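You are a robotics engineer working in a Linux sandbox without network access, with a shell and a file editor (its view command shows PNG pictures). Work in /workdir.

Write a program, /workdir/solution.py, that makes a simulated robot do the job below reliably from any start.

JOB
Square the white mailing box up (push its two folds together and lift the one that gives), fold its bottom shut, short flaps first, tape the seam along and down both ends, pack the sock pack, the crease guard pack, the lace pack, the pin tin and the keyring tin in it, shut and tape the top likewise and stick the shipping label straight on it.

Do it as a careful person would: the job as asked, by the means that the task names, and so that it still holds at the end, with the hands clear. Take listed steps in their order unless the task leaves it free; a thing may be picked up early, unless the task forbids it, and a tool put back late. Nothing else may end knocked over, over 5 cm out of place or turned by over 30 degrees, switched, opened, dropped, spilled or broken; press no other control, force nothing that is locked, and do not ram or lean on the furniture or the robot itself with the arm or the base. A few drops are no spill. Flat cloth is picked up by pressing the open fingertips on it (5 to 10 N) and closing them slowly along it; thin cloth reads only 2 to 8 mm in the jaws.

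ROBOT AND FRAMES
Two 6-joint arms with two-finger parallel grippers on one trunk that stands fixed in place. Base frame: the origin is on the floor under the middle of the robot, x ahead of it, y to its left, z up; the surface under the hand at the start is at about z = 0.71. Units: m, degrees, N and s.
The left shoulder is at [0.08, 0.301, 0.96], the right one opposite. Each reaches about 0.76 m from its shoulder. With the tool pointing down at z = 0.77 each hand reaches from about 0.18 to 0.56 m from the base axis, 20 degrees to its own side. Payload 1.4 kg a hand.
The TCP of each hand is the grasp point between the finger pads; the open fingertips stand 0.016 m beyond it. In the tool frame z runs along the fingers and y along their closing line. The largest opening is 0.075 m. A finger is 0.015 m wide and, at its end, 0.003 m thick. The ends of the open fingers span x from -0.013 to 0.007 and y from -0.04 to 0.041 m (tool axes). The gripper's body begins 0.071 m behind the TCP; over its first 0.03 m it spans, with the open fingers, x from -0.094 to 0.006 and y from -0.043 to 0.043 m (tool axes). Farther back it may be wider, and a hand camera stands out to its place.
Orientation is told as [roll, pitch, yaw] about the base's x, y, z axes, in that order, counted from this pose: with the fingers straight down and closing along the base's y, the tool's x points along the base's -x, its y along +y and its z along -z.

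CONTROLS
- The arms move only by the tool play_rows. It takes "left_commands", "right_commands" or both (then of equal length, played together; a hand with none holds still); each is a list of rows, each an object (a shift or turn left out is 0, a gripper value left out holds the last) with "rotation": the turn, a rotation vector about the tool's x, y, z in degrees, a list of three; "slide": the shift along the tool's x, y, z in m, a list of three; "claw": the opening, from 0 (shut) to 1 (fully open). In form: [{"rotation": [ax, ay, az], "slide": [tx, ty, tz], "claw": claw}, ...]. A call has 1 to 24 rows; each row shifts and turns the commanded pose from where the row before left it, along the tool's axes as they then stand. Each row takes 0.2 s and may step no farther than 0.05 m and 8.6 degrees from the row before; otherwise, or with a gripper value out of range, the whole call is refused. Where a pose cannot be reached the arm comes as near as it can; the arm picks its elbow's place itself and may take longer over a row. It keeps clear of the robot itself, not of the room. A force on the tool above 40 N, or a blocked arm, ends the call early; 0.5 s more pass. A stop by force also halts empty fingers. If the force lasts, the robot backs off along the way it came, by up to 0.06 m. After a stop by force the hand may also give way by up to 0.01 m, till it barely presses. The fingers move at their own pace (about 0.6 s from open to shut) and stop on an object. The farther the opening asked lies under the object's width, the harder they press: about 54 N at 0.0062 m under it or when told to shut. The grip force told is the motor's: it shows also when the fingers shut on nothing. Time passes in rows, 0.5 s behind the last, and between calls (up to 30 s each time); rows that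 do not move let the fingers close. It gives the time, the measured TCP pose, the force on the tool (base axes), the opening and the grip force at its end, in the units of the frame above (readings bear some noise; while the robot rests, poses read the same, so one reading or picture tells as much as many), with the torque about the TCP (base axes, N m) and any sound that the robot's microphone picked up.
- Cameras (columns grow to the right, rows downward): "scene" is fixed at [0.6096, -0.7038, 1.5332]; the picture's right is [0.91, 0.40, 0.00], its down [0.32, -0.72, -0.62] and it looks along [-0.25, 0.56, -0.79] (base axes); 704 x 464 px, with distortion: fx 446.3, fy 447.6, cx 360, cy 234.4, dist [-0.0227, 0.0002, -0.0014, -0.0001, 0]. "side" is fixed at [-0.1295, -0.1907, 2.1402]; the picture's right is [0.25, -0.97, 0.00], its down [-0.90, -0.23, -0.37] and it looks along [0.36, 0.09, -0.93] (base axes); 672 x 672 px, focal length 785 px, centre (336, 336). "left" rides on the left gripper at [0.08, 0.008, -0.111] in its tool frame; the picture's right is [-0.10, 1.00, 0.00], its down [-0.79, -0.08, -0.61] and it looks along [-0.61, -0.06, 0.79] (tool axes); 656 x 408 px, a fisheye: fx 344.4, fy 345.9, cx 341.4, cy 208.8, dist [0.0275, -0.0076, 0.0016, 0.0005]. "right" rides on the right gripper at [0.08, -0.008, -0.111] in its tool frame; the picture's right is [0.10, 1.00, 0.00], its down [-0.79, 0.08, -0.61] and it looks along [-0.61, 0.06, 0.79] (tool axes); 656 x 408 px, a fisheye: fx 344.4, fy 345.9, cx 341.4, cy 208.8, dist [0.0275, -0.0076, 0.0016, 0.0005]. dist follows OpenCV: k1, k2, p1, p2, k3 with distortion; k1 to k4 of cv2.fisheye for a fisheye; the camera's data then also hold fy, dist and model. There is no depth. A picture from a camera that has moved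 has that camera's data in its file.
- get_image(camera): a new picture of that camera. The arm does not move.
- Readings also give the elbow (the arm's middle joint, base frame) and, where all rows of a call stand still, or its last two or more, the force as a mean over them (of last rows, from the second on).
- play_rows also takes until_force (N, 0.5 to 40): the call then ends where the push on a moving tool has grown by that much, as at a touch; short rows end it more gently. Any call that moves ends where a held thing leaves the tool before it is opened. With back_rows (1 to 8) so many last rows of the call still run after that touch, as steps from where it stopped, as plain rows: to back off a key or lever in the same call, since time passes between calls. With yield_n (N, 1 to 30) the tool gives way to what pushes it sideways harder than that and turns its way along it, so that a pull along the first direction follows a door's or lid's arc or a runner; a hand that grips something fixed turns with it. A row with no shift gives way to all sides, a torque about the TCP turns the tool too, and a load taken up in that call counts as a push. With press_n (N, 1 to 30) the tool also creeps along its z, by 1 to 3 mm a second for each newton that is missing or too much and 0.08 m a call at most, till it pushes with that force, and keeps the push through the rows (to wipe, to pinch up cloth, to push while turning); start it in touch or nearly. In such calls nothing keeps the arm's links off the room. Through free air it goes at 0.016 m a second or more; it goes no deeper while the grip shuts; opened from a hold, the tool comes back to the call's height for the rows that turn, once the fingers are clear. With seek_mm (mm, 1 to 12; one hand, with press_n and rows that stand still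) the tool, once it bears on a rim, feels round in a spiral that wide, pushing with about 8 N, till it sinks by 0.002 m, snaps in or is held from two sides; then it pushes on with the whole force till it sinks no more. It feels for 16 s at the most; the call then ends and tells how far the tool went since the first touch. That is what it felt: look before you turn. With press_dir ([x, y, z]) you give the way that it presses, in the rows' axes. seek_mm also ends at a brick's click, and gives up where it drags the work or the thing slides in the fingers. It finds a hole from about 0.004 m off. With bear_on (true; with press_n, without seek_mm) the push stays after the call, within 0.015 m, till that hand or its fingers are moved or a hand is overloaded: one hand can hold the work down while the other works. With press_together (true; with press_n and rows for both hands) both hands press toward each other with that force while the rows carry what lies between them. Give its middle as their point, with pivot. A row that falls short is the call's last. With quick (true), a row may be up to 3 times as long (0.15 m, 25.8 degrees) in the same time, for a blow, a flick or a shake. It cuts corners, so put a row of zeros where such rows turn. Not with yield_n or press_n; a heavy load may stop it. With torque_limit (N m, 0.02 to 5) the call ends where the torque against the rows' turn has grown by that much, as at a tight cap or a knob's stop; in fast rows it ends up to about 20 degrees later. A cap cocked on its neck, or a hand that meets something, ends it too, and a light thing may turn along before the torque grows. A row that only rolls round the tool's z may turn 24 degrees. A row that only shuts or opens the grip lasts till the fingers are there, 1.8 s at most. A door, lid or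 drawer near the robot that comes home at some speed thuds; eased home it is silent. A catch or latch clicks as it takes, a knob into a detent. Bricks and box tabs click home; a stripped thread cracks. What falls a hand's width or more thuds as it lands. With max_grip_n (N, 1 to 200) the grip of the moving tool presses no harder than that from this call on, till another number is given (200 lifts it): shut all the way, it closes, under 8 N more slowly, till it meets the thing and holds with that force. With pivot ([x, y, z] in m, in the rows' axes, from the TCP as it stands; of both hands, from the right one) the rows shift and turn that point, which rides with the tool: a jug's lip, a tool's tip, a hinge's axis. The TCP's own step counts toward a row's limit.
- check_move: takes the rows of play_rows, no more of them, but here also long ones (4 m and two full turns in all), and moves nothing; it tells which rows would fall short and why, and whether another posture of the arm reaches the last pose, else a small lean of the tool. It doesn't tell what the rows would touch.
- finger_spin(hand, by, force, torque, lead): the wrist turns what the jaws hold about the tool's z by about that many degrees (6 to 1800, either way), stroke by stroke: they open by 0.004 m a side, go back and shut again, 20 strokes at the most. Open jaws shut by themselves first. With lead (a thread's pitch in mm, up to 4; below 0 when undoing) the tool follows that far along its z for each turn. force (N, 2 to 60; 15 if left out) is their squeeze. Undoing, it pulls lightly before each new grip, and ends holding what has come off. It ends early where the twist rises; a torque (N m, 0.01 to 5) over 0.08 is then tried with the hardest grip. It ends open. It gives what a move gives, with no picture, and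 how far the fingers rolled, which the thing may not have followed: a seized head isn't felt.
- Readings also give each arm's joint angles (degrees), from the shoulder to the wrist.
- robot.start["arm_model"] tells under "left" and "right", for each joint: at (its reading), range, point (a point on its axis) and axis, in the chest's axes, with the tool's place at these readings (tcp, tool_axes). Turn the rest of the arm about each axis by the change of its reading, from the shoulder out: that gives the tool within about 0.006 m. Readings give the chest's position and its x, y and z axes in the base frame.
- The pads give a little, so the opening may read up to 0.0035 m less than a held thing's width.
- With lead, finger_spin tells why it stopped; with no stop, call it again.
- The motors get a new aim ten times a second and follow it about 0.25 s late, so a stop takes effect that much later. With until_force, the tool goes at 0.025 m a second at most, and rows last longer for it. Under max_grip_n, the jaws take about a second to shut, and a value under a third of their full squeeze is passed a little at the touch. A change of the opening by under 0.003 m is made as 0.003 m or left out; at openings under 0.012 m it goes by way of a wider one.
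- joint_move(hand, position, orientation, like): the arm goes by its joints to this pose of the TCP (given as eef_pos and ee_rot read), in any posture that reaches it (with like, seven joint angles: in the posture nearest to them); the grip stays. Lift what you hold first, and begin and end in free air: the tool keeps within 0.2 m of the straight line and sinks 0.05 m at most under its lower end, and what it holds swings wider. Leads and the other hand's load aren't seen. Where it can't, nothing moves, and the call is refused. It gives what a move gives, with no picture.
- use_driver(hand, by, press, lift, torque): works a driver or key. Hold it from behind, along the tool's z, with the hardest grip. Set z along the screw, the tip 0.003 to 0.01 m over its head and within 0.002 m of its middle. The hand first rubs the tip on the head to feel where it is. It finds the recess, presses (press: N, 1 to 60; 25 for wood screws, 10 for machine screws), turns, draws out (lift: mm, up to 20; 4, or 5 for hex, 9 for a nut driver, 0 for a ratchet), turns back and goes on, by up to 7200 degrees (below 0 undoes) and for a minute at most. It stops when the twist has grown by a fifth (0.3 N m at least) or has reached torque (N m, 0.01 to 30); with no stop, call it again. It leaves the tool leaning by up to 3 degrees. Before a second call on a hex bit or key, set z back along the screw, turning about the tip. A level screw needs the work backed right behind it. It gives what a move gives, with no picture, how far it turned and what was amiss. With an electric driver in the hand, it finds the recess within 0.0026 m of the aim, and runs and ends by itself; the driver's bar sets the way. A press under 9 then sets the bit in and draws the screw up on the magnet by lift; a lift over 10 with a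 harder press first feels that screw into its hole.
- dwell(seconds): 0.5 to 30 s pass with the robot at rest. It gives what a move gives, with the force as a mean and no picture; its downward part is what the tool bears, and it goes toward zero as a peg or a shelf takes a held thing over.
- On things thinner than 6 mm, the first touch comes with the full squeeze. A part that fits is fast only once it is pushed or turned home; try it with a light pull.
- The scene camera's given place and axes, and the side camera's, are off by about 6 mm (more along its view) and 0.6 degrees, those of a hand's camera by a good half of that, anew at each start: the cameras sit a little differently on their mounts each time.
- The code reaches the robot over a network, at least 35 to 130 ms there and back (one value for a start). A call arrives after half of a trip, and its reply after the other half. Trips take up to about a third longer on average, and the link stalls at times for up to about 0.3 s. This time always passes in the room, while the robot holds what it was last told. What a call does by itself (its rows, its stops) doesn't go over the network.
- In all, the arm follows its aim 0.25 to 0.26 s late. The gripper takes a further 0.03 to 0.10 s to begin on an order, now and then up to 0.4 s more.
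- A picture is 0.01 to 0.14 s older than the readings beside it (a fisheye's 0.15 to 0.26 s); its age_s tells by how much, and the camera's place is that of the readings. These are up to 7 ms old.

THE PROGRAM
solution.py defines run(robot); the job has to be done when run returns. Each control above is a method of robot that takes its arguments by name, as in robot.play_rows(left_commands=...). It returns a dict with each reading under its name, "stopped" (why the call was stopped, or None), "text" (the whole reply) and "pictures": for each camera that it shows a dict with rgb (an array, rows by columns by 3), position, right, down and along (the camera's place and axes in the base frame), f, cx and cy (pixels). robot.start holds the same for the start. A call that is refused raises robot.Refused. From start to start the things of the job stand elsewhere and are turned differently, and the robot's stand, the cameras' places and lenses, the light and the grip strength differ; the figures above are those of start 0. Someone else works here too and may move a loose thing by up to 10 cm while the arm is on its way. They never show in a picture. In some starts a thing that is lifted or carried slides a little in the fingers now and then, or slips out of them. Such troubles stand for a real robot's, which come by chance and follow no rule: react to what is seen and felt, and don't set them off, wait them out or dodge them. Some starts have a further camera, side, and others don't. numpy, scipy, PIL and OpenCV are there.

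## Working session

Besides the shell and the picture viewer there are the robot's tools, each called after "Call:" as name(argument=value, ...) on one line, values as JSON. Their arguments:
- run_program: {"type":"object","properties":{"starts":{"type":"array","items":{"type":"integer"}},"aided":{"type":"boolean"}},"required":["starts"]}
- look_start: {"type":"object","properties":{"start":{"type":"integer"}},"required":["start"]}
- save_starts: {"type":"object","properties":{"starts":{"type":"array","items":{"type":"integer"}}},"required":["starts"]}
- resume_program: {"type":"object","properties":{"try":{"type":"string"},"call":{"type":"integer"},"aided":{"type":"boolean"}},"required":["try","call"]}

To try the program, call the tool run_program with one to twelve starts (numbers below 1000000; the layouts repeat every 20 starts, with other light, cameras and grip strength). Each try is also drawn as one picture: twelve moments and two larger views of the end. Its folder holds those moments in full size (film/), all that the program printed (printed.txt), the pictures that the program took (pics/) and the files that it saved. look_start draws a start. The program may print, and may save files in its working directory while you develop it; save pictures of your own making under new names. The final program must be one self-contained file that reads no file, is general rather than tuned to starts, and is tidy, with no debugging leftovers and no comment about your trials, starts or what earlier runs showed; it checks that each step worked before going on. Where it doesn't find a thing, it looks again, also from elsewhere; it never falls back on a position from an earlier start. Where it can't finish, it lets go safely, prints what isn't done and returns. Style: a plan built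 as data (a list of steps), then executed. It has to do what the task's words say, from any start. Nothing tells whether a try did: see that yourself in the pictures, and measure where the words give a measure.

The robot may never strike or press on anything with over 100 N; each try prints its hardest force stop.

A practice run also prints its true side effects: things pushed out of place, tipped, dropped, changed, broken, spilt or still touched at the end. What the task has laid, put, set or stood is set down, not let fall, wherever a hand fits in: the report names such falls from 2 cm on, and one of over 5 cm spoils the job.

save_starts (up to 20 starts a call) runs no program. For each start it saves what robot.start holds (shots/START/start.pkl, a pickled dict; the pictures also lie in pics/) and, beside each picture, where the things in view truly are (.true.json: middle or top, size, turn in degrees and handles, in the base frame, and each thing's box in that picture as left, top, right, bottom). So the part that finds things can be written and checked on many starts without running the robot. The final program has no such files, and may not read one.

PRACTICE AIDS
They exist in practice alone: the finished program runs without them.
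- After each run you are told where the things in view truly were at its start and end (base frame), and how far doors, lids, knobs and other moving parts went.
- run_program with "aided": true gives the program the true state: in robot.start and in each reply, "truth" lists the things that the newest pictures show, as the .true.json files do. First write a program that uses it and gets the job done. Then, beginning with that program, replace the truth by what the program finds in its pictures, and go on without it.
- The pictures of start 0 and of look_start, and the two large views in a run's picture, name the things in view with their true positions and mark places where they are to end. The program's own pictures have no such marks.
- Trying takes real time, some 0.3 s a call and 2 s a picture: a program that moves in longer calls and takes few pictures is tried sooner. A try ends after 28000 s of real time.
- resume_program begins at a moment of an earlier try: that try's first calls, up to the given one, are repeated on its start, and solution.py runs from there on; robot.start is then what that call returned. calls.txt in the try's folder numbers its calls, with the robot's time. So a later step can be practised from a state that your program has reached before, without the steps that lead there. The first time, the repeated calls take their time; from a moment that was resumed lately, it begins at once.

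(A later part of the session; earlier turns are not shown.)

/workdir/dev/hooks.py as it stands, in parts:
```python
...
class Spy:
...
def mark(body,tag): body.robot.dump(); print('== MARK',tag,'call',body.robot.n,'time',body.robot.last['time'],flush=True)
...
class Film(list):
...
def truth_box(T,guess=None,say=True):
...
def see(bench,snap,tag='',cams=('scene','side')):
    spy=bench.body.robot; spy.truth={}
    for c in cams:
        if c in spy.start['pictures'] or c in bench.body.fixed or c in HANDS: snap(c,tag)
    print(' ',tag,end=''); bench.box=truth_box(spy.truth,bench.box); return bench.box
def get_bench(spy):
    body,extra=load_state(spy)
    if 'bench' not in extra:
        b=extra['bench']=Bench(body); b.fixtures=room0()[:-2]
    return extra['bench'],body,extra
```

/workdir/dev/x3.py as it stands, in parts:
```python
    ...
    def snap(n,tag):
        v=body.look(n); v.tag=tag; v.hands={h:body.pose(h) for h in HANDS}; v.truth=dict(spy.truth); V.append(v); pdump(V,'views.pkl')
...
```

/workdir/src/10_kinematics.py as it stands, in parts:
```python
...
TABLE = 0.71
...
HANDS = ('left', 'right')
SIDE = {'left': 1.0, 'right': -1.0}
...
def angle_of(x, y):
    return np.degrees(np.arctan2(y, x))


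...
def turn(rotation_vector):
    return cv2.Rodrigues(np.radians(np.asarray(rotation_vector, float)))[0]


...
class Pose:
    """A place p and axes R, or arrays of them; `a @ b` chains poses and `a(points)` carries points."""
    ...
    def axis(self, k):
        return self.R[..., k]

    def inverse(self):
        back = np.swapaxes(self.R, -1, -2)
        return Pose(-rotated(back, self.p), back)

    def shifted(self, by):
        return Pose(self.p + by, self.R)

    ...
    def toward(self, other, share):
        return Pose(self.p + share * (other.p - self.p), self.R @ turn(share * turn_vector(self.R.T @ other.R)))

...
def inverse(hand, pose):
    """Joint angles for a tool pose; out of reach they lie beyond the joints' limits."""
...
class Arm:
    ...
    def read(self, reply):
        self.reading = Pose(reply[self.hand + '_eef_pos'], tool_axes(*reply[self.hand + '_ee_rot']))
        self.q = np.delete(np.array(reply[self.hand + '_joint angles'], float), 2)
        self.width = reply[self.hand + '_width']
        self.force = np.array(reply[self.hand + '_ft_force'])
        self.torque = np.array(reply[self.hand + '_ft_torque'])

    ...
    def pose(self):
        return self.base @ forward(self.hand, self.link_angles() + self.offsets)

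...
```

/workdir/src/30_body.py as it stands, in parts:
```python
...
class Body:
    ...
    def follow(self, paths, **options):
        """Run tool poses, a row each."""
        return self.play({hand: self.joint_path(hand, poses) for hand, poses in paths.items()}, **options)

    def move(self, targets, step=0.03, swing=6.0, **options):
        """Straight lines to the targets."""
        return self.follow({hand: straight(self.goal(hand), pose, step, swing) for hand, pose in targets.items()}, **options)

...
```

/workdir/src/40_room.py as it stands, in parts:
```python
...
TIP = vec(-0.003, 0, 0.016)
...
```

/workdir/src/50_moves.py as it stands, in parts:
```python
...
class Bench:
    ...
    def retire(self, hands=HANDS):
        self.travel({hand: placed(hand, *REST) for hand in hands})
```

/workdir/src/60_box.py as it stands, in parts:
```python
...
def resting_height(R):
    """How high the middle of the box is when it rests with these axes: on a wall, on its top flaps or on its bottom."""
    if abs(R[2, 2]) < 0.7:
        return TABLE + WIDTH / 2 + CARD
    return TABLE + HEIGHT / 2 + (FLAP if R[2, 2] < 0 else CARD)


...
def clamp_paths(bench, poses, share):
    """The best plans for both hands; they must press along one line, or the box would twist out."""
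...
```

```bash
cd /workdir; cat dev/hooks.py; cat dev/x9.py; cat tools/p tools/v tools/build.py; ls; ls tries | tail -30
```

```text
# ================= DEV ONLY
import os,sys,pickle,time,glob,json,traceback
np.set_printoptions(precision=3,suppress=True,linewidth=200)
_G=globals()
class _P(pickle.Pickler):
    def persistent_id(s,o):
        if isinstance(o,type) and _G.get(o.__name__) is o and o.__module__==_P.__module__: return o.__name__
class _U(pickle.Unpickler):
    def persistent_load(s,n): return _G[n]
def pdump(o,f):
    with open(f,'wb') as h: _P(h).dump(o)
def pload(f):
    with open(f,'rb') as h: return _U(h).load()
class Spy:
    def __init__(s,robot):
        s.r=robot; s.start=robot.start; s.Refused=robot.Refused; s.last=robot.start; s.truth={}; s.n=0; s.note(robot.start); s.body=None; s.extra={}
        s.log='/workdir/state/%d_%d.log'%(time.time(),os.getpid())
    def __reduce__(s): return (dict,())
    def note(s,r):
        for t in r.get('truth') or []: s.truth[t['name'].replace('white mailing ','')]=t
    def __getattr__(s,name):
        f=getattr(s.r,name)
        def g(**kw):
            r=f(**kw); s.note(r); s.n+=1
            if 'time' in r:
                s.last=r
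                if s.body is not None: s.dump()
            ex={k:v for k,v in r.items() if not(k.endswith(('_eef_pos','_ee_rot','_ft_force','_ft_torque','_width','_grip_force','_joint angles','_elbow','_mean force')) or k in('stopped','text','time','truth','pictures','chest position','chest axes','taken') or 'allow a turn' in k or k=='stops so far')}
            if ex or r.get('stopped'): print('  !!',s.n,r.get('time'),name,ex,r.get('stopped'))
            return r
        return g
    def dump(s):
        import io
        b=io.BytesIO(); _P(b).dump((s.body,s.extra)); r=s.last
        with open(s.log,'ab') as h: pickle.dump((np.r_[r['left_eef_pos'],r['right_eef_pos']],r['time'],s.n,b.getvalue()),h)
def mark(body,tag): body.robot.dump(); print('== MARK',tag,'call',body.robot.n,'time',body.robot.last['time'],flush=True)
def load_state(spy):
    import io
    best=None; here=np.r_[spy.start['left_eef_pos'],spy.start['right_eef_pos']]
    for f in sorted(glob.glob('/workdir/state/*.log'))[::-1][:60]:
        with open(f,'rb') as h:
            while True:
                try: p,t,n,b=pickle.load(h)
                except Exception: break
                d=np.abs(p-here).max()+abs(t-spy.start['time'])*1e-3
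                if best is None or d<=best[0]-(0 if best[3]==f else 1e-9): best=(d,n,b,f)
        if best and best[0]<3e-4: break
    if best is None or best[0]>0.003: body,extra,n=pload(glob.glob('/workdir/state/*_t64.pkl')[0])[0],{},41; assert abs(spy.start['time']-64)<1,best and best[0]
    else: body,extra=_U(io.BytesIO(best[2])).load(); n=best[1]
    body.robot=spy; spy.n=n; spy.body=body; spy.extra=extra
    for a in body.arms.values(): a.read(spy.start)
    print('== RESUMED',n); return body,extra
def tell(body,tag='',hands=HANDS):
    for h in hands:
        a=body.arms[h]; g=body.goal(h); p=a.pose
        print('  ',tag,h[0],'at',p.p,'err mm',((p.p-g.p)*1000).round(1),'deg',turn_vector(p.R@g.R.T).round(1),'dq',(a.q-a.goal).round(1),'F',a.force,'w',a.width)
def box_truth(body,tag=''):
    T=body.robot.truth; b=T.get('box',{}); g=lambda n:'%.0f'%T['box '+n]['now'] if 'box '+n in T else '?'
    print(' ',tag,'| box',b.get('centre'),b.get('yaw'),b.get('tilt'),'sq',g('right wall'),*[e[0].upper()+':'+','.join(g(f'{w} {e} flap') for w in('left','right','front','back')) for e in('bottom','top')])
def gaze(body,hand,target,dist,az,el,px=(330,110),rolls=range(-180,180,15)):
    """tool pose that puts target at pixel px, camera at dist from target in direction az/el"""
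    arm=body.arms[hand]; d=vec(cos(az)*cos(el),sin(az)*cos(el),sin(el)); c=np.array(target)+dist*d
    b=(np.array(px)-[341,209])/345.; r=np.linalg.norm(b); ray=arm.mount.R@np.r_[b*np.sin(r)/r,np.cos(r)]
    A=axes_from(ray,X); best=None
    for ro in rolls:
        R=turn(-d*ro)@axes_from(-d,-Z if el<80 else -X)@A.T
        P=Pose(c-R@arm.mount.p,R); m=joint_margin(arm.solve(P))
        low=min(P((0,y,0.016))[2] for y in(-.04,.04)); low=min(low,*(P((-0.094,y,-0.071))[2] for y in(-.04,.04)))
        if low<0.80: m-=100
        if best is None or m>best[0]: best=(m,P,ro)
    return best
def crop(v,c,half=60,s=5,g=0.7,step=10):
    x0,y0=int(c[0]-half),int(c[1]-half)
    M=np.array([[s,0,-x0*s],[0,s,-y0*s]],float)
    im=cv2.warpAffine(cv2.cvtColor(v.rgb,cv2.COLOR_RGB2BGR),M,(2*half*s,2*half*s),flags=cv2.INTER_CUBIC); im=(255*(im/255.)**g).astype(np.uint8)
    for k in range(-(-x0//step)*step,x0+2*half,step): cv2.line(im,((k-x0)*s,0),((k-x0)*s,6),(0,255,255)); k%(2*step) or cv2.putText(im,str(k),((k-x0)*s-12,18),0,0.4,(0,255,255))
    for k in range(-(-y0//step)*step,y0+2*half,step): cv2.line(im,(0,(k-y0)*s),(6,(k-y0)*s),(0,255,255)); k%(2*step) or cv2.putText(im,str(k),(8,(k-y0)*s+4),0,0.4,(0,255,255))
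    return im,(lambda p:tuple(np.round((np.array(p)-[x0,y0])*s).astype(int).tolist()))
def tri(obs):
    A=np.zeros((3,3));b=np.zeros(3)
    for v,px in obs:
        r=v.pose.R@v.bearings(np.array(px,float)); P=np.eye(3)-np.outer(r,r); A+=P; b+=P@v.pose.p
    p=np.linalg.solve(A,b); return p,[np.linalg.norm(v.project(p)-px).round(1) for v,px in obs]
class Film(list):
    def __init__(s,body): s.body=body
    def __call__(s,n,tag=''):
        b=s.body; v=b.look(n); v.tag=tag; v.hands={h:b.pose(h) for h in HANDS}; v.truth=dict(b.robot.truth); s.append(v); pdump(list(s),'views.pkl'); return v
def tip_at(p,R): return Pose(np.array(p)-R@TIP,R)
def est_force(body,h):
    a=body.arms[h]; tool,pts,ax=chain(h,a.q); J=cross(ax,tool(TIP)-pts); tau=(inverse(h,a.aim)-a.q)*STIFFNESS; w=1/(DEAD_BAND*STIFFNESS)
    return np.linalg.lstsq(J*w[:,None],tau*w,rcond=None)[0]
def tips(body): return ' '.join('%s %s F%s'%(h[0],body.pose(h)(TIP),est_force(body,h).round(1)) for h in HANDS)
def room0():
    card=Block(Pose((0.50,0.03,0.71),ry(32))@Pose((0.05,0,0.15)),(0.1,0.42,0.3))
    return [block_between((0.16,-1,0.6),(1,1,0.71)),card,block_between((0.2,0.2,0.7),(0.5,0.45,0.716)),block_between((0.23,0.225,0.7),(0.48,0.43,0.755)),
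        block_between((0.2,-0.585,0.7),(0.55,-0.295,0.716)),block_between((0.345,-0.41,0.7),(0.455,-0.30,0.772)),block_between((0.21,-0.395,0.7),(0.52,-0.37,0.765)),block_between((0.33,-0.565,0.7),(0.45,-0.46,0.792))]+ROBOT_BLOCKS
SIDES={'left':(1,0),'right':(-1,0),'front':(0,-1),'back':(0,1)}
def truth_box(T,guess=None,say=True):
    T={k:t for k,t in T.items()}; obs=[]; box=Box(Pose())
    for n in ('box right wall','box left wall'):
        if n in T: box.corner=180-T[n]['now']
    if 'box back wall' in T: box.corner=T['box back wall']['now']
    if guess is not None: box.flaps=dict(guess.flaps)
    for n,sd in SIDES.items():
        k='box' if n=='front' else f'box {n} wall'
        if k in T: obs.append((box.wall(sd)[0](CARD/2*Y),T[k]['centre']))
        for e,en in ((-1,'bottom'),(1,'top')):
            k=f'box {n} {en} flap'
            if k in T: box.flaps[sd,e]=T[k]['now']; obs.append((box.flap(sd,e)((0,CARD/2,FLAP/2)),T[k]['centre']))
    a,b=(np.array(v) for v in zip(*obs)); r,rs=Rotation.align_vectors(b-b.mean(0),a-a.mean(0)); R=r.as_matrix()
    box.pose=Pose(b.mean(0)-R@a.mean(0),R)
    if say: print('   box',box.pose.p,'u',R[:,0].round(2),'w',R[:,2].round(2),'yaw %.1f corner %.1f'%(heading(R[:,0]),box.corner),'fit mm %.1f/%d'%(np.abs(box.pose(a)-b).max()*1000,len(a)),*[e+':'+','.join('%.0f'%box.flaps[sd,k] for sd in SIDES.values()) for e,k in(('B',-1),('T',1))])
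    return box
def see(bench,snap,tag='',cams=('scene','side')):
    spy=bench.body.robot; spy.truth={}
    for c in cams:
        if c in spy.start['pictures'] or c in bench.body.fixed or c in HANDS: snap(c,tag)
    print(' ',tag,end=''); bench.box=truth_box(spy.truth,bench.box); return bench.box
def get_bench(spy):
    body,extra=load_state(spy)
    if 'bench' not in extra:
        b=extra['bench']=Bench(body); b.fixtures=room0()[:-2]
    return extra['bench'],body,extra
def run(robot):
    spy=Spy(robot); bench,body,extra=get_bench(spy); snap=Film(body); L,R=body.arms['left'],body.arms['right']
    G={h:body.goal(h) for h in HANDS}
    def st(tag):
        spy.truth={}; snap('scene'); b=truth_box(spy.truth,say=False)
        rel=[(b.pose.inverse()(body.pose(h)(TIP))*1000).round(0) for h in HANDS]
        print(tag,*rel,'u',b.pose.R[:,0].round(2),'rot %.0f'%angle_of(b.pose.R[0,2],-b.pose.R[2,2]),b.corner,'Fy',L.force[1],R.force[1],'z %.3f'%b.pose.p[2])
    for h,a in body.arms.items(): a.pushing=[(TIP,-SIDE[h]*12*Y+0.55*Z)]
    body.move(G,rest=2); st('clamp')
    lag=JOINT_LAG.copy(); JOINT_LAG[:]=0
    up=lambda dl,dr,step:body.move({'left':G['left'].shifted(dl*Z),'right':G['right'].shifted(dr*Z)},step=step)
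    up(0.07,0.07,0.0035); st('slow up'); body.call('dwell',seconds=5); st('dwell')
    up(0.03,0.03,0.0035); st('slow down')
    for d in (0.01,0.02,0.035): up(0.03+d,0.03,0.003); st('left +%.3f'%d)
    up(0.03,0.03,0.003); st('back')
    up(0.07,0.07,0.009); st('fast up'); up(0.02,0.02,0.009); st('fast down')
    JOINT_LAG[:]=lag
    up(0.07,0.07,0.009); st('lead up'); up(0.02,0.02,0.009); st('lead down')
#!/bin/bash
# print latest run's output
d=$(ls -d /workdir/runs/*|tail -1); n=$(basename $d | cut -d_ -f1)
for x in /workdir/runs/${n}_*; do echo "# $x"; cut -c1-${W:-230} $x/printed.txt; done
#!/usr/bin/env python3
# tools/v cols scale idx... : montage of the latest run's saved views (views.pkl)
exec(open('/workdir/dev/env.py').read())
d=os.environ.get('R') or sorted(glob.glob('/workdir/runs/*'))[-1]
V=pload(d+'/views.pkl'); idx=[int(i) for i in sys.argv[3:]] or range(len(V)); ims=[]
for i in idx:
    im=cv2.cvtColor(V[i].rgb,cv2.COLOR_RGB2BGR); g=float(os.environ.get('G',1)); im=(255*(im/255.)**g).astype(np.uint8)
    if V[i].name in('scene','side'): im=cv2.resize(im,None,fx=408/im.shape[0],fy=408/im.shape[0],interpolation=cv2.INTER_AREA)
    cv2.putText(im,'%d %s %s'%(i,V[i].name,getattr(V[i],'tag','')),(4,18),0,0.6,(0,255,255),2); ims.append(im)
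mont(ims,'/workdir/view/a.png',int(sys.argv[1]),float(sys.argv[2])); print(len(V))
import sys,glob
parts=[open(f).read() for f in sorted(glob.glob('/workdir/src/*.py'))]
for f in sys.argv[1:]: parts.append(open('/workdir/dev/'+f).read())
open('/workdir/solution.py','w').write(''.join(parts)); compile(''.join(parts),'s','exec')
dev
pics
runs
shots
solution.py
src
src_v1
start0
state
tools
viewls: cannot access 'tries': No such file or directory
```

View /workdir/start0/pics/000_scene.png

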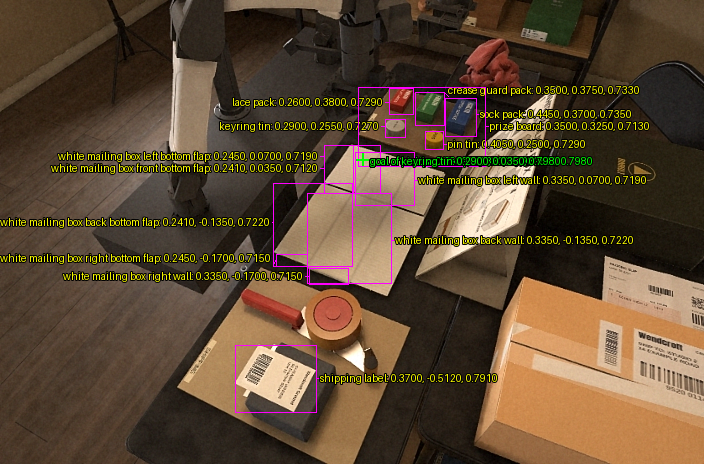

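```bash
cd /workdir; ls runs | tail -9; ls runs/025_start0; for r in 021 023 024 025 026; do echo "# $r"; cut -c1-200 runs/${r}_start0/printed.txt | head -14; done
```

```text
018_start0
019_start0
020_start0
021_start0
022_start0
023_start0
024_start0
025_start0
026_start0
calls.txt
film
film.png
pics
printed.txt
solution.py
views.pkl
# 021
== RESUMED 108
  free   box [0.331 0.016 0.798] u [ 0.  1. -0.] w [ 1. -0.  0.] yaw 89.8 corner 86.9 fit mm 0.6/9 B:-0,-0,0,0 T:0,-0,0,-0
   clamp left [ -30.326   -4.502  -32.18  -144.447    0.04     0.011] 0.912930179790625
   clamp right [-25.463 -14.845 -29.733  36.93    0.04    0.011] 0.9178158223545658
   clamp right [-20.466 -16.303 -30.466  40.231   0.015   0.006] 0.9797892100067519
   clamp left [ -43.66     1.4    -23.936 -132.834    0.015    0.006] 0.7319727316977109
   clamped l at [0.329 0.157 0.843] err mm [-4.8 -0.1 -1.5] deg [-0.   1.1 -0.1] dq [ 0.1 -0.1  0.6  1.  -0.1 -0.4] F [0.7 5.1 2.2] w 0.0496
   clamped r at [ 0.328 -0.125  0.844] err mm [-5.2 -0.3  0.1] deg [0.3 0.4 0.1] dq [ 0.1  0.3  1.  -1.1 -0.3  0.3] F [ 0.1 -5.9  0.9] w 0.0503
  clamped   box [0.33  0.016 0.799] u [ 0.01  1.   -0.  ] w [ 1.   -0.01  0.  ] yaw 89.7 corner 90.3 fit mm 1.1/10 B:-0,-0,0,0 T:0,-0,0,-0
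   rolled l at [0.33  0.149 0.928] err mm [-9.6 -6.8  6.1] deg [-2.4  0.5 -3. ] dq [ 1.1 -0.1 -0.   0.9 -3.  -0.2] F [-1.1  0.5 -2. ] w 0.0496
   rolled r at [ 0.332 -0.12   0.93 ] err mm [-7.2  5.6  7.4] deg [ 1.8 -0.8  2.8] dq [ 0.9 -0.3 -0.1 -0.3 -2.6 -0.1] F [-0.1 -0.4 -3.7] w 0.0503
  rolled   box [0.321 0.024 0.798] u [-0.  1. -0.] w [1. 0. 0.] yaw 90.2 corner 97.5 fit mm 1.3/10 B:-0,-0,0,0 T:0,-0,0,0
   rolled l at [0.349 0.143 0.936] err mm [-8.7 -8.2  9. ] deg [-3.4  0.5 -2.2] dq [ 1.1 -0.2  0.3  0.7 -3.5 -0. ] F [-2.8 -1.3  1.8] w 0.0496
   rolled r at [ 0.349 -0.12   0.939] err mm [-7.2  9.2 10.6] deg [ 3.6 -0.5  2.5] dq [ 1.1 -0.3  0.3 -0.9 -3.8  0.3] F [-2.3  0.1  0.3] w 0.0503
# 023
== RESUMED 121
 dz 0.018 l e[-3.6  0.  -3.1] F[ 1.5  5.5 -4.9] r e[-2.1 -0.2  1.1] F[ 0.  -4.8 -3.6] [0.332 0.016 0.817] [-0.    1.   -0.02] 91.4
       [ -5.9  30.4 157.1 -53.8  24.5  83.7] [  1.   35.5 155.  -65.2  24.3  90.3]
 dz 0.036 l e[-4.3 -0.  -2.9] F[ 1.7  5.6 -3.4] r e[-2.3 -0.2  1.6] F[ 1.1 -4.7 -2.7] [0.332 0.016 0.835] [-0.01  1.   -0.02] 91.6
       [ -5.9  23.8 157.6 -47.7  24.5  83.7] [  1.   29.  155.7 -59.3  24.3  90.2]
 dz 0.054 l e[-4.6 -0.1 -2.5] F[ 0.4  5.4 -3. ] r e[-1.9 -0.6 -0.5] F[ 2.7 -5.7 -2.7] [0.331 0.016 0.852] [-0.    1.   -0.01] 91.1
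       [ -5.9  17.3 157.6 -41.4  24.5  83.7] [  0.9  23.7 156.  -54.6  24.3  90.4]
 dz 0.072 l e[-2.2 -0.2 -0.6] F[-0.5  4.2 -3.5] r e[-2.4 -0.6 -0.2] F[-0.9 -4.5 -3.8] [0.333 0.016 0.869] [ 0.01  1.   -0.02] 91.5
       [ -5.8  11.1 156.4 -34.4  24.5  83.8] [  0.9  17.6 156.  -48.8  24.3  90.4]
 dz 0.090 l e[-2.6 -0.3 -0.9] F[-0.6  4.6 -3. ] r e[ 0.4 -0.5  2.5] F[-0.8 -4.5 -1.9] [0.334 0.016 0.888] [-0.    1.   -0.03] 92.7
       [ -5.8   5.7 155.5 -28.3  24.4  83.8] [  0.9  11.5 154.7 -41.8  24.3  90.4]
# 024
== RESUMED 121
   clamp left [ -30.326   -4.502  -32.18  -144.447    0.04     0.011] 0.912930179790625
   clamp right [-25.463 -14.845 -29.733  36.93    0.04    0.011] 0.9178158223545658
   clamp right [-20.466 -16.303 -30.466  40.231   0.015   0.006] 0.9797892100067519
   clamp left [ -43.66     1.4    -23.936 -132.834    0.015    0.006] 0.7319727316977109
1 l e[-6. -2. -3.] F[ 1.6  4.2 -4.5] r e[-2. -0.  1.] F[ 1.2 -3.6 -2.6] [0.331 0.016 0.822] [-0.02  0.99 -0.11] -2 97.8
2 l e[-7. -4. -2.] F[-0.4  3.7 -4.1] r e[-5.  2.  2.] F[ 0.5 -3.1 -2.4] [0.328 0.017 0.842] [-0.01  0.97 -0.23] -1 104.6
# 025
== RESUMED 121
   clamp left [ -30.326   -4.502  -32.18  -144.447    0.04     0.011] 0.912930179790625
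   clamp right [-25.463 -14.845 -29.733  36.93    0.04    0.011] 0.9178158223545658
   clamp right [-20.466 -16.303 -30.466  40.231   0.015   0.006] 0.9797892100067519
   clamp left [ -43.66     1.4    -23.936 -132.834    0.015    0.006] 0.7319727316977109
1 l e[-4. -1. -1.] F[ 0.2 11.  -3.6] r e[-2. -0.  2.] F[  0.7 -12.4  -3.5] [0.332 0.016 0.835] [-0.    1.   -0.01] -1 90.9
2 l e[-13.  -6.  -4.] F[-1.7  7.9 -5.8] r e[-1.  2.  5.] F[ 0.  -8.5 -1. ] [0.326 0.018 0.852] [-0.06  0.98 -0.2 ] -1 105.4
3 l e[-17. -14.   7.] F[ 0.1  0.5 -2.2] r e[-17.  15.  14.] F[-0.5  0.  -2.6] [0.309 0.04  0.797] [-0.03  1.    0.  ] -0 101.0
# 026
== RESUMED 121
clamp [128.  37.   7.] [-128.   39.    7.] u [ 0.  1. -0.] rot 0 90.3 Fy 11.0 -11.6 z 0.799
slow up [128.  38.   7.] [-128.   39.    7.] u [ 0.    1.   -0.01] rot -0 90.6 Fy 9.2 -10.5 z 0.869
dwell [128.  39.   7.] [-128.   39.    7.] u [ 0.    1.   -0.01] rot -0 90.6 Fy 10.6 -10.9 z 0.870
slow down [128.  38.   6.] [-128.   39.    6.] u [-0.01  1.   -0.01] rot -0 91.2 Fy 11.8 -12.9 z 0.829
left +0.010 [129.  38.   7.] [-127.   39.    6.] u [-0.01  1.    0.02] rot -1 89.6 Fy 11.0 -11.7 z 0.835
left +0.020 [130.  38.   7.] [-126.   39.    7.] u [-0.02  1.    0.07] rot -1 87.0 Fy 10.2 -10.5 z 0.841
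left +0.035 [133.  37.   7.] [-123.   39.    6.] u [-0.03  0.99  0.15] rot -1 82.7 Fy 8.0 -9.3 z 0.850
back [127.  38.   7.] [-128.   39.    7.] u [-0.04  1.    0.02] rot -1 90.7 Fy 14.4 -14.2 z 0.831
fast up [127.  39.   7.] [-129.   39.    7.] u [-0.03  1.   -0.  ] rot -2 91.8 Fy 9.7 -12.7 z 0.872
fast down [126.  38.   7.] [-130.   39.    6.] u [-0.06  1.    0.01] rot -0 92.2 Fy 10.7 -12.0 z 0.820
lead up [127.  38.   7.] [-129.   39.    7.] u [-0.03  1.    0.  ] rot -1 91.6 Fy 10.2 -11.3 z 0.870
lead down [126.  38.   7.] [-129.   38.    6.] u [-0.05  1.   -0.01] rot -1 92.7 Fy 13.5 -13.6 z 0.821
```

```bash
cd /workdir; sed -n '/^def run(robot)/,$p' runs/025_start0/solution.py; cat runs/025_start0/calls.txt | tail -12 | cut -c1-260
```

```text
def run(robot):
    spy=Spy(robot); bench,body,extra=get_bench(spy); snap=Film(body); L,R=body.arms['left'],body.arms['right']
    def st(tag):
        spy.truth={}; snap('scene'); b=truth_box(spy.truth,say=False)
        print(tag,*['%s e%s F%s'%(h[0],((body.pose(h).p-body.goal(h).p)*1000).round(0),body.arms[h].force) for h in HANDS],b.pose.p,b.pose.R[:,0].round(2),'%.0f'%angle_of(b.pose.R[0,2],-b.pose.R[2,2]),b.corner)
        return b
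    start=bench.box.pose; centre=(0.335,0)
    along = start.axis(0) * np.sign(start.axis(0)[1])
    axes = turn(90 * along) @ start.R
    goal = Pose((*centre[:2], resting_height(axes)), axes)
    high = TABLE + 0.178
    share = np.r_[0, 0, 0, np.linspace(0, 1, 13)[1:-1], 1, 1, 1]
    heights = np.r_[np.linspace(start.p[2], high - 0.02, 3), high - 0.02 * np.abs(1 - 2 * share[3:-3]) ** 3, np.linspace(high - 0.02, goal.p[2], 3)]
    steps = [start.toward(goal, s) for s in share]
    poses = Pose([(*p.p[:2], z) for p, z in zip(steps, heights)], np.array([p.R for p in steps]))
    paths = clamp_paths(bench, poses, share)
    for h,a in body.arms.items(): a.pushing=[(TIP,-SIDE[h]*14*Y+0.55*Z)]
    body.move({h:body.goal(h) for h in HANDS},rest=2)
    for k in range(1,17):
        body.follow({hand: [paths[hand][k - 1].toward(paths[hand][k], s / 4) for s in (1, 2, 3, 4)] for hand in HANDS}); b=st(k)
        if abs(b.pose.p[2]-heights[k])>0.02: break
    else:
        for arm in body.arms.values(): arm.pushing = []
        body.move({h: body.goal(h) for h in HANDS},rest=1)
        body.move({h: paths[h][-1].shifted(0.025*SIDE[h]*Y) for h in HANDS}, step=0.006); see(bench,snap,'free'); bench.retire(); see(bench,snap,'end'); mark(body,'end')
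117 188.6 s play_rows
118 189.8 s play_rows
119 190.9 s play_rows
120 192.4 s play_rows
121 193.6 s play_rows
122 197.6 s play_rows
123 199.0 s play_rows
124 199.0 s get_image
125 200.5 s play_rows
126 200.6 s get_image
127 202.0 s play_rows
128 202.0 s get_image
```

```bash
cd /workdir; cat > dev/x10.py <<'EOF'
def run(robot):
    spy=Spy(robot); bench,body,extra=get_bench(spy); snap=Film(body); L,R=body.arms['left'],body.arms['right']
    def st(tag):
        spy.truth={}; snap('scene'); b=truth_box(spy.truth,say=False)
        rel=[(b.pose.inverse()(body.pose(h)(TIP))*1000).round(0) for h in HANDS]
        print(tag,*rel,'u',b.pose.R[:,0].round(2),'rot %.0f'%angle_of(b.pose.R[0,2],-b.pose.R[2,2]),b.corner,'Fy',L.force[1],R.force[1],b.pose.p)
        return b
    start=bench.box.pose; centre=(0.335,0)
    along = start.axis(0) * np.sign(start.axis(0)[1])
    axes = turn(90 * along) @ start.R
    goal = Pose((*centre[:2], resting_height(axes)), axes)
    high = TABLE + 0.178
    share = np.r_[0, 0, 0, np.linspace(0, 1, 13)[1:-1], 1, 1, 1]
    heights = np.r_[np.linspace(start.p[2], high - 0.02, 3), high - 0.02 * np.abs(1 - 2 * share[3:-3]) ** 3, np.linspace(high - 0.02, goal.p[2], 3)]
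    steps = [start.toward(goal, s) for s in share]
    poses = Pose([(*p.p[:2], z) for p, z in zip(steps, heights)], np.array([p.R for p in steps]))
    paths = clamp_paths(bench, poses, share)
    for h,a in body.arms.items(): a.pushing=[(TIP,-SIDE[h]*13*Y+0.55*Z)]
    body.move({h:body.goal(h) for h in HANDS},rest=2)
    for k in range(1,17):
        n=10 if k<3 else 4
        body.follow({hand: [paths[hand][k - 1].toward(paths[hand][k], s / n) for s in range(1,n+1)] for hand in HANDS}); b=st(k)
        if abs(b.pose.p[2]-heights[k])>0.02: break
    else:
        for arm in body.arms.values(): arm.pushing = []
        body.move({h: body.goal(h) for h in HANDS},rest=1)
        body.move({h: paths[h][-1].shifted(0.025*SIDE[h]*Y) for h in HANDS}, step=0.006); see(bench,snap,'free'); bench.retire(); see(bench,snap,'end'); mark(body,'end')
EOF
python3 tools/build.py hooks.py x10.py
```

```text
(no output)
```

Call:
resume_program(try="021_start0", call=121, aided=true)

```text
start 0: the program ran to its end; ended at 204 s after 7 calls; force stops 0; side effects: none; picture: runs/027_start0/film.png
truly, at the start (base frame, m): white mailing box middle [0.335, 0.035, 0.712], turned -90.0 degrees; sock pack middle [0.445, 0.37, 0.735], turned -90.0 degrees; white mailing box inside top [0.29, 0.035, 0.798], turned -90.0 degrees; crease guard pack middle [0.35, 0.375, 0.733], turned -90.0 degrees; lace pack middle [0.26, 0.38, 0.729], turned -90.0 degrees; pin tin middle [0.405, 0.25, 0.729], turned -90.0 degrees; keyring tin middle [0.29, 0.255, 0.727], turned -90.0 degrees; shipping label middle [0.37, -0.512, 0.791], turned -90.0 degrees; prize board middle [0.35, 0.325, 0.713], turned -90.0 degrees; white mailing box back bottom flap middle [0.241, -0.135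, 0.722], turned to 0.0 degrees (shut 90.0, open 0.0); white mailing box front bottom flap middle [0.241, 0.035, 0.712], turned to 0.0 degrees (shut 90.0, open 0.0); white mailing box left bottom flap middle [0.245, 0.07, 0.719], turned to 0.0 degrees (shut 90.0, open 0.0); white mailing box back wall middle [0.335, -0.135, 0.722], turned to 178.0 degrees (shut 90.0, open 0.0); white mailing box left wall middle [0.335, 0.07, 0.719], turned to 2.0 degrees (shut 90.0, open 0.0); white mailing box right bottom flap middle [0.245, -0.17, 0.715], turned to -0.0 degrees (shut 90.0, open 0.0); white mailing box right wall middle [0.335, -0.17, 0.715], turned to 2.0 degrees (shut 90.0, open 0.0)
truly, at the end (base frame, m): white mailing box middle [0.319, 0.038, 0.712], turned -92.0 degrees; sock pack middle [0.445, 0.37, 0.735], turned -90.0 degrees; crease guard pack middle [0.35, 0.375, 0.733], turned -90.0 degrees; lace pack middle [0.26, 0.38, 0.729], turned -90.0 degrees; pin tin middle [0.405, 0.25, 0.729], turned -90.0 degrees; keyring tin middle [0.29, 0.255, 0.727], turned -90.0 degrees; shipping label middle [0.37, -0.512, 0.791], turned -90.0 degrees; white mailing box back wall middle [0.319, 0.021, 0.885], turned to 95.8 degrees (shut 90.0, open 0.0); white mailing box left wall middle [0.323, 0.151, 0.798], turned to 84.2 degrees (shut 90.0, open 0.0); white mailing box right wall middle [0.314, -0.092, 0.798], turned to 84.2 degrees (shut 90.0, open 0.0); white mailing box back bottom flap middle [0.225, 0.024, 0.884], turned to 0.1 degrees (shut 90.0, open 0.0); white mailing box left bottom flap middle [0.233, 0.154, 0.798], turned to -0.0 degrees (shut 90.0, open 0.0); white mailing box back top flap middle [0.412, 0.017, 0.884], turned to 0.3 degrees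 (shut 90.0, open 0.0); white mailing box right top flap middle [0.404, -0.096, 0.798], turned to -0.0 degrees (shut 90.0, open 0.0); white mailing box left top flap middle [0.413, 0.148, 0.798], turned to 0.5 degrees (shut 90.0, open 0.0); white mailing box right bottom flap middle [0.225, -0.089, 0.798], turned to -0.0 degrees (shut 90.0, open 0.0)
truly, parts that move: white mailing box back bottom flap turns from 90 (shut) to 0 (open) degrees: 0 at the start, 0 to 0.1 on the way, 0.1 at the end; white mailing box front bottom flap turns from 90 (shut) to 0 (open) degrees: 0 at the start, 0 to 0 on the way, 0 at the end; white mailing box left bottom flap turns from 90 (shut) to 0 (open) degrees: 0 at the start, 0 to 0 on the way, -0 at the end; white mailing box back wall turns from 90 (shut) to 0 (open) degrees: 178 at the start, 90.3 to 178 on the way, 95.8 at the end; white mailing box left wall turns from 90 (shut) to 0 (open) degrees: 2 at the start, 2 to 89.7 on the way, 84.2 at the end; white mailing box right bottom flap turns from 90 (shut) to 0 (open) degrees: -0 at the start, -0 to -0 on the way, -0 at the end; white mailing box right wall turns from 90 (shut) to 0 (open) degrees: 2 at the start, 2 to 89.7 on the way, 84.2 at the end; white mailing box right top flap turns from 90 (shut) to 0 (open) degrees: -0 at the start, -0 to -0 on the way, -0 at the end
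== RESUMED 121
   clamp left [ -30.326   -4.502  -32.18  -144.447    0.04     0.011] 0.912930179790625
   clamp right [-25.463 -14.845 -29.733  36.93    0.04    0.011] 0.9178158223545658
   clamp right [-20.466 -16.303 -30.466  40.231   0.015   0.006] 0.9797892100067519
   clamp left [ -43.66     1.4    -23.936 -132.834    0.015    0.006] 0.7319727316977109
1 [127.  38.   7.] [-128.   38.    7.] u [-0.01  1.   -0.01] rot -0 91.4 Fy 10.9 -11.6 [0.331 0.016 0.834]
2 [128.  39.   7.] [-128.   38.    7.] u [ 0.    1.   -0.02] rot -0 91.4 Fy 10.3 -9.9 [0.332 0.016 0.869]
3 [100. 123.   9.] [-129.  129.   17.] u [ 0.04  1.   -0.  ] rot 0 95.8 Fy 0.1 -0.3 [0.319 0.029 0.798]
```

```bash
cd /workdir; ls runs/027_start0/film; tail -8 runs/027_start0/calls.txt; python3 - <<'EOF'
from PIL import Image
im=Image.open('/workdir/runs/027_start0/film.png'); print(im.size)
import glob
f=sorted(glob.glob('/workdir/runs/027_start0/film/*'))
print([Image.open(x).size for x in f[:2]])
EOF
```

```text
00_192s.png
01_192s.png
02_200s.png
03_200s.png
04_200s.png
05_203s.png
06_203s.png
07_204s.png
08_204s.png
09_204s.png
10_204s.png
11_204s.png
121 193.6 s play_rows
122 197.4 s play_rows
123 200.0 s play_rows
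124 200.0 s get_image
125 202.7 s play_rows
126 202.8 s get_image
127 204.2 s play_rows
128 204.2 s get_image
(1280, 1000)
[(640, 400), (640, 400)]
```

```bash
cd /workdir; python3 - <<'EOF'
s=open('dev/x10.py').read()
a=s.index("    for h,a in body.arms.items(): a.pushing")
s=s[:a]+'''    for k in (3,4):
      for s in range(1,5):
        P={hand: [paths[hand][k - 1].toward(paths[hand][k], s / 4)] for hand in HANDS}
        g0=[a.goal for a in (L,R)]
        body.follow(P); print('   dq',(L.goal-g0[0]).round(1),(R.goal-g0[1]).round(1),spy.last['time']); b=st((k,s))
        if b.pose.p[2]<0.85: return
'''
open('dev/x11.py','w').write(s)
EOF
python3 tools/build.py hooks.py x11.py
```

```text
(no output)
```

Call:
resume_program(try="027_start0", call=125, aided=true)

```text
start 0: the program ran to its end; ended at 207 s after 4 calls; force stops 0; side effects: none; picture: runs/028_start0/film.png
truly, at the start (base frame, m): white mailing box middle [0.335, 0.035, 0.712], turned -90.0 degrees; sock pack middle [0.445, 0.37, 0.735], turned -90.0 degrees; white mailing box inside top [0.29, 0.035, 0.798], turned -90.0 degrees; crease guard pack middle [0.35, 0.375, 0.733], turned -90.0 degrees; lace pack middle [0.26, 0.38, 0.729], turned -90.0 degrees; pin tin middle [0.405, 0.25, 0.729], turned -90.0 degrees; keyring tin middle [0.29, 0.255, 0.727], turned -90.0 degrees; shipping label middle [0.37, -0.512, 0.791], turned -90.0 degrees; prize board middle [0.35, 0.325, 0.713], turned -90.0 degrees; white mailing box back bottom flap middle [0.241, -0.135, 0.722], turned to 0.0 degrees (shut 90.0, open 0.0); white mailing box front bottom flap middle [0.241, 0.035, 0.712], turned to 0.0 degrees (shut 90.0, open 0.0); white mailing box left bottom flap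 middle [0.245, 0.07, 0.719], turned to 0.0 degrees (shut 90.0, open 0.0); white mailing box back wall middle [0.335, -0.135, 0.722], turned to 178.0 degrees (shut 90.0, open 0.0); white mailing box left wall middle [0.335, 0.07, 0.719], turned to 2.0 degrees (shut 90.0, open 0.0); white mailing box right bottom flap middle [0.245, -0.17, 0.715], turned to -0.0 degrees (shut 90.0, open 0.0); white mailing box right wall middle [0.335, -0.17, 0.715], turned to 2.0 degrees (shut 90.0, open 0.0)
truly, at the end (base frame, m): white mailing box middle [0.318, 0.044, 0.712], turned -90.0 degrees; sock pack middle [0.445, 0.37, 0.735], turned -90.0 degrees; crease guard pack middle [0.35, 0.375, 0.733], turned -90.0 degrees; lace pack middle [0.26, 0.38, 0.729], turned -90.0 degrees; pin tin middle [0.405, 0.25, 0.729], turned -90.0 degrees; keyring tin middle [0.29, 0.255, 0.727], turned -90.0 degrees; shipping label middle [0.37, -0.512, 0.791], turned -90.0 degrees; white mailing box left wall middle [0.318, 0.153, 0.798], turned to 81.1 degrees (shut 90.0, open 0.0); white mailing box back wall middle [0.318, 0.018, 0.883], turned to 98.9 degrees (shut 90.0, open 0.0); white mailing box right wall middle [0.318, -0.091, 0.797], turned to 81.1 degrees (shut 90.0, open 0.0); white mailing box left top flap middle [0.408, 0.153, 0.798], turned to 0.5 degrees (shut 90.0, open 0.0); white mailing box right top flap middle [0.408, -0.091, 0.797], turned to -0.0 degrees (shut 90.0, open 0.0); white mailing box left bottom flap middle [0.228, 0.153, 0.798], turned to -0.0 degrees (shut 90.0, open 0.0); white mailing box back top flap middle [0.412, 0.018, 0.883], turned to 0.2 degrees (shut 90.0, open 0.0); white mailing box back bottom flap middle [0.224, 0.018, 0.883], turned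 to 0.2 degrees (shut 90.0, open 0.0); white mailing box right bottom flap middle [0.228, -0.091, 0.797], turned to -0.0 degrees (shut 90.0, open 0.0)
truly, parts that move: white mailing box back bottom flap turns from 90 (shut) to 0 (open) degrees: 0 at the start, 0 to 0.2 on the way, 0.2 at the end; white mailing box front bottom flap turns from 90 (shut) to 0 (open) degrees: 0 at the start, 0 to 0 on the way, 0 at the end; white mailing box left bottom flap turns from 90 (shut) to 0 (open) degrees: 0 at the start, 0 to 0 on the way, -0 at the end; white mailing box back wall turns from 90 (shut) to 0 (open) degrees: 178 at the start, 90.3 to 178 on the way, 98.9 at the end; white mailing box left wall turns from 90 (shut) to 0 (open) degrees: 2 at the start, 2 to 89.7 on the way, 81.1 at the end; white mailing box right bottom flap turns from 90 (shut) to 0 (open) degrees: -0 at the start, -0 to -0 on the way, -0 at the end; white mailing box right wall turns from 90 (shut) to 0 (open) degrees: 2 at the start, 2 to 89.7 on the way, 81.1 at the end; white mailing box right top flap turns from 90 (shut) to 0 (open) degrees: -0 at the start, -0 to -0 on the way, -0 at the end
== RESUMED 125
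   clamp left [ -30.326   -4.502  -32.18  -144.447    0.04     0.011] 0.912930179790625
   clamp right [-25.463 -14.845 -29.733  36.93    0.04    0.011] 0.9178158223545658
   clamp right [-20.466 -16.303 -30.466  40.231   0.015   0.006] 0.9797892100067519
   clamp left [ -43.66     1.4    -23.936 -132.834    0.015    0.006] 0.7319727316977109
   dq [ 0.2 -1.3 -1.   4.   0.6  0.1] [ 0.1 -2.3 -0.4  4.5  1.2 -0. ] 206.1
(3, 1) [127.  39.   6.] [-128.   39.    7.] u [ 0.    1.   -0.02] rot 1 91.3 Fy 9.8 -10.6 [0.333 0.016 0.874]
   dq [ 0.2 -1.1 -1.   3.9  0.6  0.1] [ 0.1 -2.1 -0.5  4.4  1.2  0.1] 207.1
(3, 2) [ 99. 120.  11.] [-131.  124.   14.] u [-0.  1.  0.] rot -0 98.9 Fy 0.0 0.5 [0.318 0.031 0.797]
```

```bash
cd /workdir
cat dev/x4.py; echo ------; cat dev/x6.py; echo -----; cat dev/x8.py; sed -n '/^def run(robot)/,$p' runs/018_start0/solution.py | head -60
```

```text
def run(robot):
    spy=Spy(robot); body,extra=load_state(spy); snap=Film(body); L,R=body.arms['left'],body.arms['right']
    RL,RR=tool_axes(-28,0,0),tool_axes(0,0,0); x=0.325
    snap('scene')
    body.swing({'left':tip_at((x,0.168,0.82),RL),'right':tip_at((x,-0.272,0.82),RR)},claw=0)
    body.move({'left':tip_at((x,0.168,0.735),RL),'right':tip_at((x,-0.270,0.735),RR)}); body.settle(HANDS)
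    body.move({'left':tip_at((x,0.166,0.712),RL),'right':tip_at((x,-0.268,0.712),RR)},step=0.008,rest=2); print(tips(body))
    body.move({'left':tip_at((x,0.158,0.712),RL),'right':tip_at((x,-0.260,0.712),RR)},step=0.004,rest=2); print(tips(body))
    mark(body,'at folds')
    def go(th,F,down=0):
        yl=np.interp(th,(0,20,80),(0.158,0.158,0.11)); l=vec(x,yl,0.712)
        p=l+vec(0,-0.249-0.17*cos(th),0.170*sin(th)); d=unit(l-p)
        L.pushing=[(TIP,-F*d[1]*Y-1*Z)]; R.pushing=[(TIP,F*d-down*Z)]
        body.move({'left':tip_at(l,tool_axes(-np.interp(th,(20,90),(28,55)),0,0)),'right':tip_at(p,tool_axes(-np.interp(th,(30,110),(0,15)),0,0))},step=0.006,swing=2,rest=2); box_truth(body,'th %d F %.0f %s'%(th,F,tips(body)))
    for th,F in ((0,5),(0,10),(4,10),(4,13),(4,16),(8,14),(15,12),(25,10),(40,7),(60,5),(80,4),(90,3),(105,3),(115,3)): go(th,F)
    snap('scene'); go(100,0); go(85,0)
    snap('scene'); mark(body,'squared')
------
def recover(body,hands=HANDS):
    for h in hands:
        a=body.arms[h]; q=a.felt_command(); a.aim=forward(h,q)
def run(robot):
    spy=Spy(robot); body,extra=load_state(spy); snap=Film(body); L,R=body.arms['left'],body.arms['right']
    x=0.325; snap('scene')
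    def chk(tag):
        print('  chk',tag,*['%s %s'%(h[0],(a.felt_command()-inverse(h,a.aim)).round(2)) for h,a in body.arms.items()])
    def go(h,F,tl,tr,rest=1):
        l=vec(x,0.158,0.712); p=l+vec(0,-np.sqrt(0.418**2-h*h),h); d=unit(l-p)
        L.pushing=[(TIP,-F*d[1]*Y)]; R.pushing=[(TIP,F*d)]
        body.move({'left':tip_at(l,tool_axes(-tl,0,0)),'right':tip_at(p,tool_axes(tr,0,0))},step=0.006,swing=2,rest=rest); chk(F)
    go(0,6,25,0); go(0.03,6,25,0); go(0.03,12,25,0,3)
    for n,k in ((28,15),(13,10)):
        r=body.call('play_rows',left_commands=[{}]*k,right_commands=[{}]*k,press_n=n,press_together=True)
        box_truth(body,'%d %s %s %s'%(n,r['left_ft_force'],r['right_ft_force'],tips(body)))
    r=body.call('dwell',seconds=0.5); recover(body); mark(body,'opened')
    def go(th,F,down=0):
        yl=np.interp(th,(0,20,80),(0.156,0.156,0.08)); l=vec(x,yl,0.712)
        p=l+vec(0,-0.246-0.17*cos(th),0.170*sin(th)); d=unit(l-p)
        L.pushing=[(TIP,-F*d[1]*Y-1*Z)]; R.pushing=[(TIP,F*d-down*Z)]
        body.move({'left':tip_at(l,tool_axes(-np.interp(th,(20,90),(25,55)),0,0)),'right':tip_at(p,tool_axes(-np.interp(th,(30,110),(0,15)),0,0))},step=0.008,swing=2,rest=1); box_truth(body,'th %d F %.0f %s'%(th,F,tips(body)))
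    for th,F in ((15,13),(25,10),(40,7),(60,5),(80,4),(90,3),(105,3),(118,3)):
        go(th,F)
        if th in(40,90): snap('scene')
    snap('scene'); go(100,0); go(80,0); chk('end')
    snap('scene'); mark(body,'squared')
-----
def run(robot):
    spy=Spy(robot); bench,body,extra=get_bench(spy); snap=Film(body); L,R=body.arms['left'],body.arms['right']
    x=0.33; yB=-0.046-0.12; see(bench,snap,'start',('scene',))
    def th():
        spy.truth={}; snap('scene'); T=spy.truth
        return T['box right wall']['now'] if 'box right wall' in T else 180-T['box back wall']['now'], T.get('box',{}).get('centre')
    RL=tool_axes(-55,0,0); RR=tool_axes(-10,0,0)
    C=lambda t:vec(x,yB-0.17*cos(t),0.7135+0.17*sin(t))
    stop=tip_at((x,0.079,0.714),RL)
    bench.travel({'left':stop.shifted(vec(0,0.02,0.02)),'right':tip_at(C(52)+vec(0,0.015,0.03),RR)})
    body.move({'left':stop,'right':tip_at(C(52)+vec(0,-0.012,0.02),RR)},step=0.01)
    body.move({'right':tip_at(C(52)+vec(0,-0.008,-0.004),RR)},step=0.01); mark(body,'touch')
    L.pushing=[(TIP,-2*Y)]; R.pushing=[(TIP,3*Y-Z)]
    body.follow({'left':[stop],'right':[tip_at(C(t)+vec(0,-0.005,-0.002),RR) for t in range(55,96,4)]},rest=1); print(th())
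    L.pushing=[]; R.pushing=[(TIP,2*Y-6*Z)]
    body.move({'left':stop.shifted(vec(0,0.08,0.08)),'right':tip_at(C(100)+vec(0,0.0,0.0),RR)}); body.move({'left':tip_at((x,0.25,0.86),RL)}); print(th()); mark(body,'100')
    def bend(t0,t1,hold):
        R.pushing=[(TIP,1.5*Y-5*Z)]
        body.follow({'right':[tip_at(C(t)+vec(0,0.0,0.0),RR) for t in np.arange(t0,t1+1,5)]},rest=1); a=th(); t=spy.last['time']
        if hold: body.call('dwell',seconds=hold)
        b=th(); f=est_force(body,'right'); R.pushing=[]
        body.follow({'right':[tip_at(C(t)+vec(0,0.0,0.004),RR) for t in np.arange(t1,89,-5)]+[tip_at(C(90)+vec(0,-0.02,0.03),RR)]},rest=2); c=th()
        body.call('dwell',seconds=4); d=th()
        print('bend',t1,hold,a,b,f,'->',c,d); return d[0]
    r=bend(100,140,0)
    for t1,hold in ((140,15),(155,0)):
        if r>88: body.move({'right':tip_at(C(r)+vec(0,0.01,0.02),RR)}); body.move({'right':tip_at(C(r)+vec(0,0.01,0.002),RR)},step=0.008)
        else: body.move({'right':tip_at(C(r)+vec(0,-0.01,0.02),RR)}); body.move({'right':tip_at(C(r)+vec(0,0.005,0.002),RR)},step=0.008)
        r=bend(r,t1,hold)
def run(robot):
    spy=Spy(robot); bench,body,extra=get_bench(spy); snap=Film(body); L,R=body.arms['left'],body.arms['right']
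    x=0.33; yB=-0.046-0.12; see(bench,snap,'start',('scene',))
    def th():
        spy.truth={}; snap('scene'); T=spy.truth
        return T['box right wall']['now'] if 'box right wall' in T else 180-T['box back wall']['now'], T.get('box',{}).get('centre')
    RL=tool_axes(-55,0,0); RR=tool_axes(-10,0,0)
    C=lambda t:vec(x,yB-0.17*cos(t),0.7135+0.17*sin(t))
    stop=tip_at((x,0.079,0.714),RL)
    bench.travel({'left':stop.shifted(vec(0,0.02,0.02)),'right':tip_at(C(52)+vec(0,0.015,0.03),RR)})
    body.move({'left':stop,'right':tip_at(C(52)+vec(0,-0.012,0.02),RR)},step=0.01)
    body.move({'right':tip_at(C(52)+vec(0,-0.008,-0.004),RR)},step=0.01); mark(body,'touch')
    L.pushing=[(TIP,-2*Y)]; R.pushing=[(TIP,3*Y-Z)]
    body.follow({'left':[stop],'right':[tip_at(C(t)+vec(0,-0.005,-0.002),RR) for t in range(55,96,4)]},rest=1); print(th())
    L.pushing=[]; R.pushing=[(TIP,2*Y-6*Z)]
    body.move({'left':stop.shifted(vec(0,0.08,0.08)),'right':tip_at(C(100)+vec(0,0.0,0.0),RR)}); body.move({'left':tip_at((x,0.25,0.86),RL)}); print(th()); mark(body,'100')
    def bend(t0,t1,hold):
        R.pushing=[(TIP,1.5*Y-5*Z)]
        body.follow({'right':[tip_at(C(t)+vec(0,0.0,0.0),RR) for t in np.arange(t0,t1+1,5)]},rest=1); a=th(); t=spy.last['time']
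        if hold: body.call('dwell',seconds=hold)
        b=th(); f=est_force(body,'right'); R.pushing=[]
        body.follow({'right':[tip_at(C(t)+vec(0,0.0,0.004),RR) for t in np.arange(t1,89,-5)]+[tip_at(C(90)+vec(0,-0.02,0.03),RR)]},rest=2); c=th()
        body.call('dwell',seconds=4); d=th()
        print('bend',t1,hold,a,b,f,'->',c,d); return d[0]
    r=bend(100,140,0)
    for t1,hold in ((140,15),(155,0)):
        if r>88: body.move({'right':tip_at(C(r)+vec(0,0.01,0.02),RR)}); body.move({'right':tip_at(C(r)+vec(0,0.01,0.002),RR)},step=0.008)
        else: body.move({'right':tip_at(C(r)+vec(0,-0.01,0.02),RR)}); body.move({'right':tip_at(C(r)+vec(0,0.005,0.002),RR)},step=0.008)
        r=bend(r,t1,hold)
```

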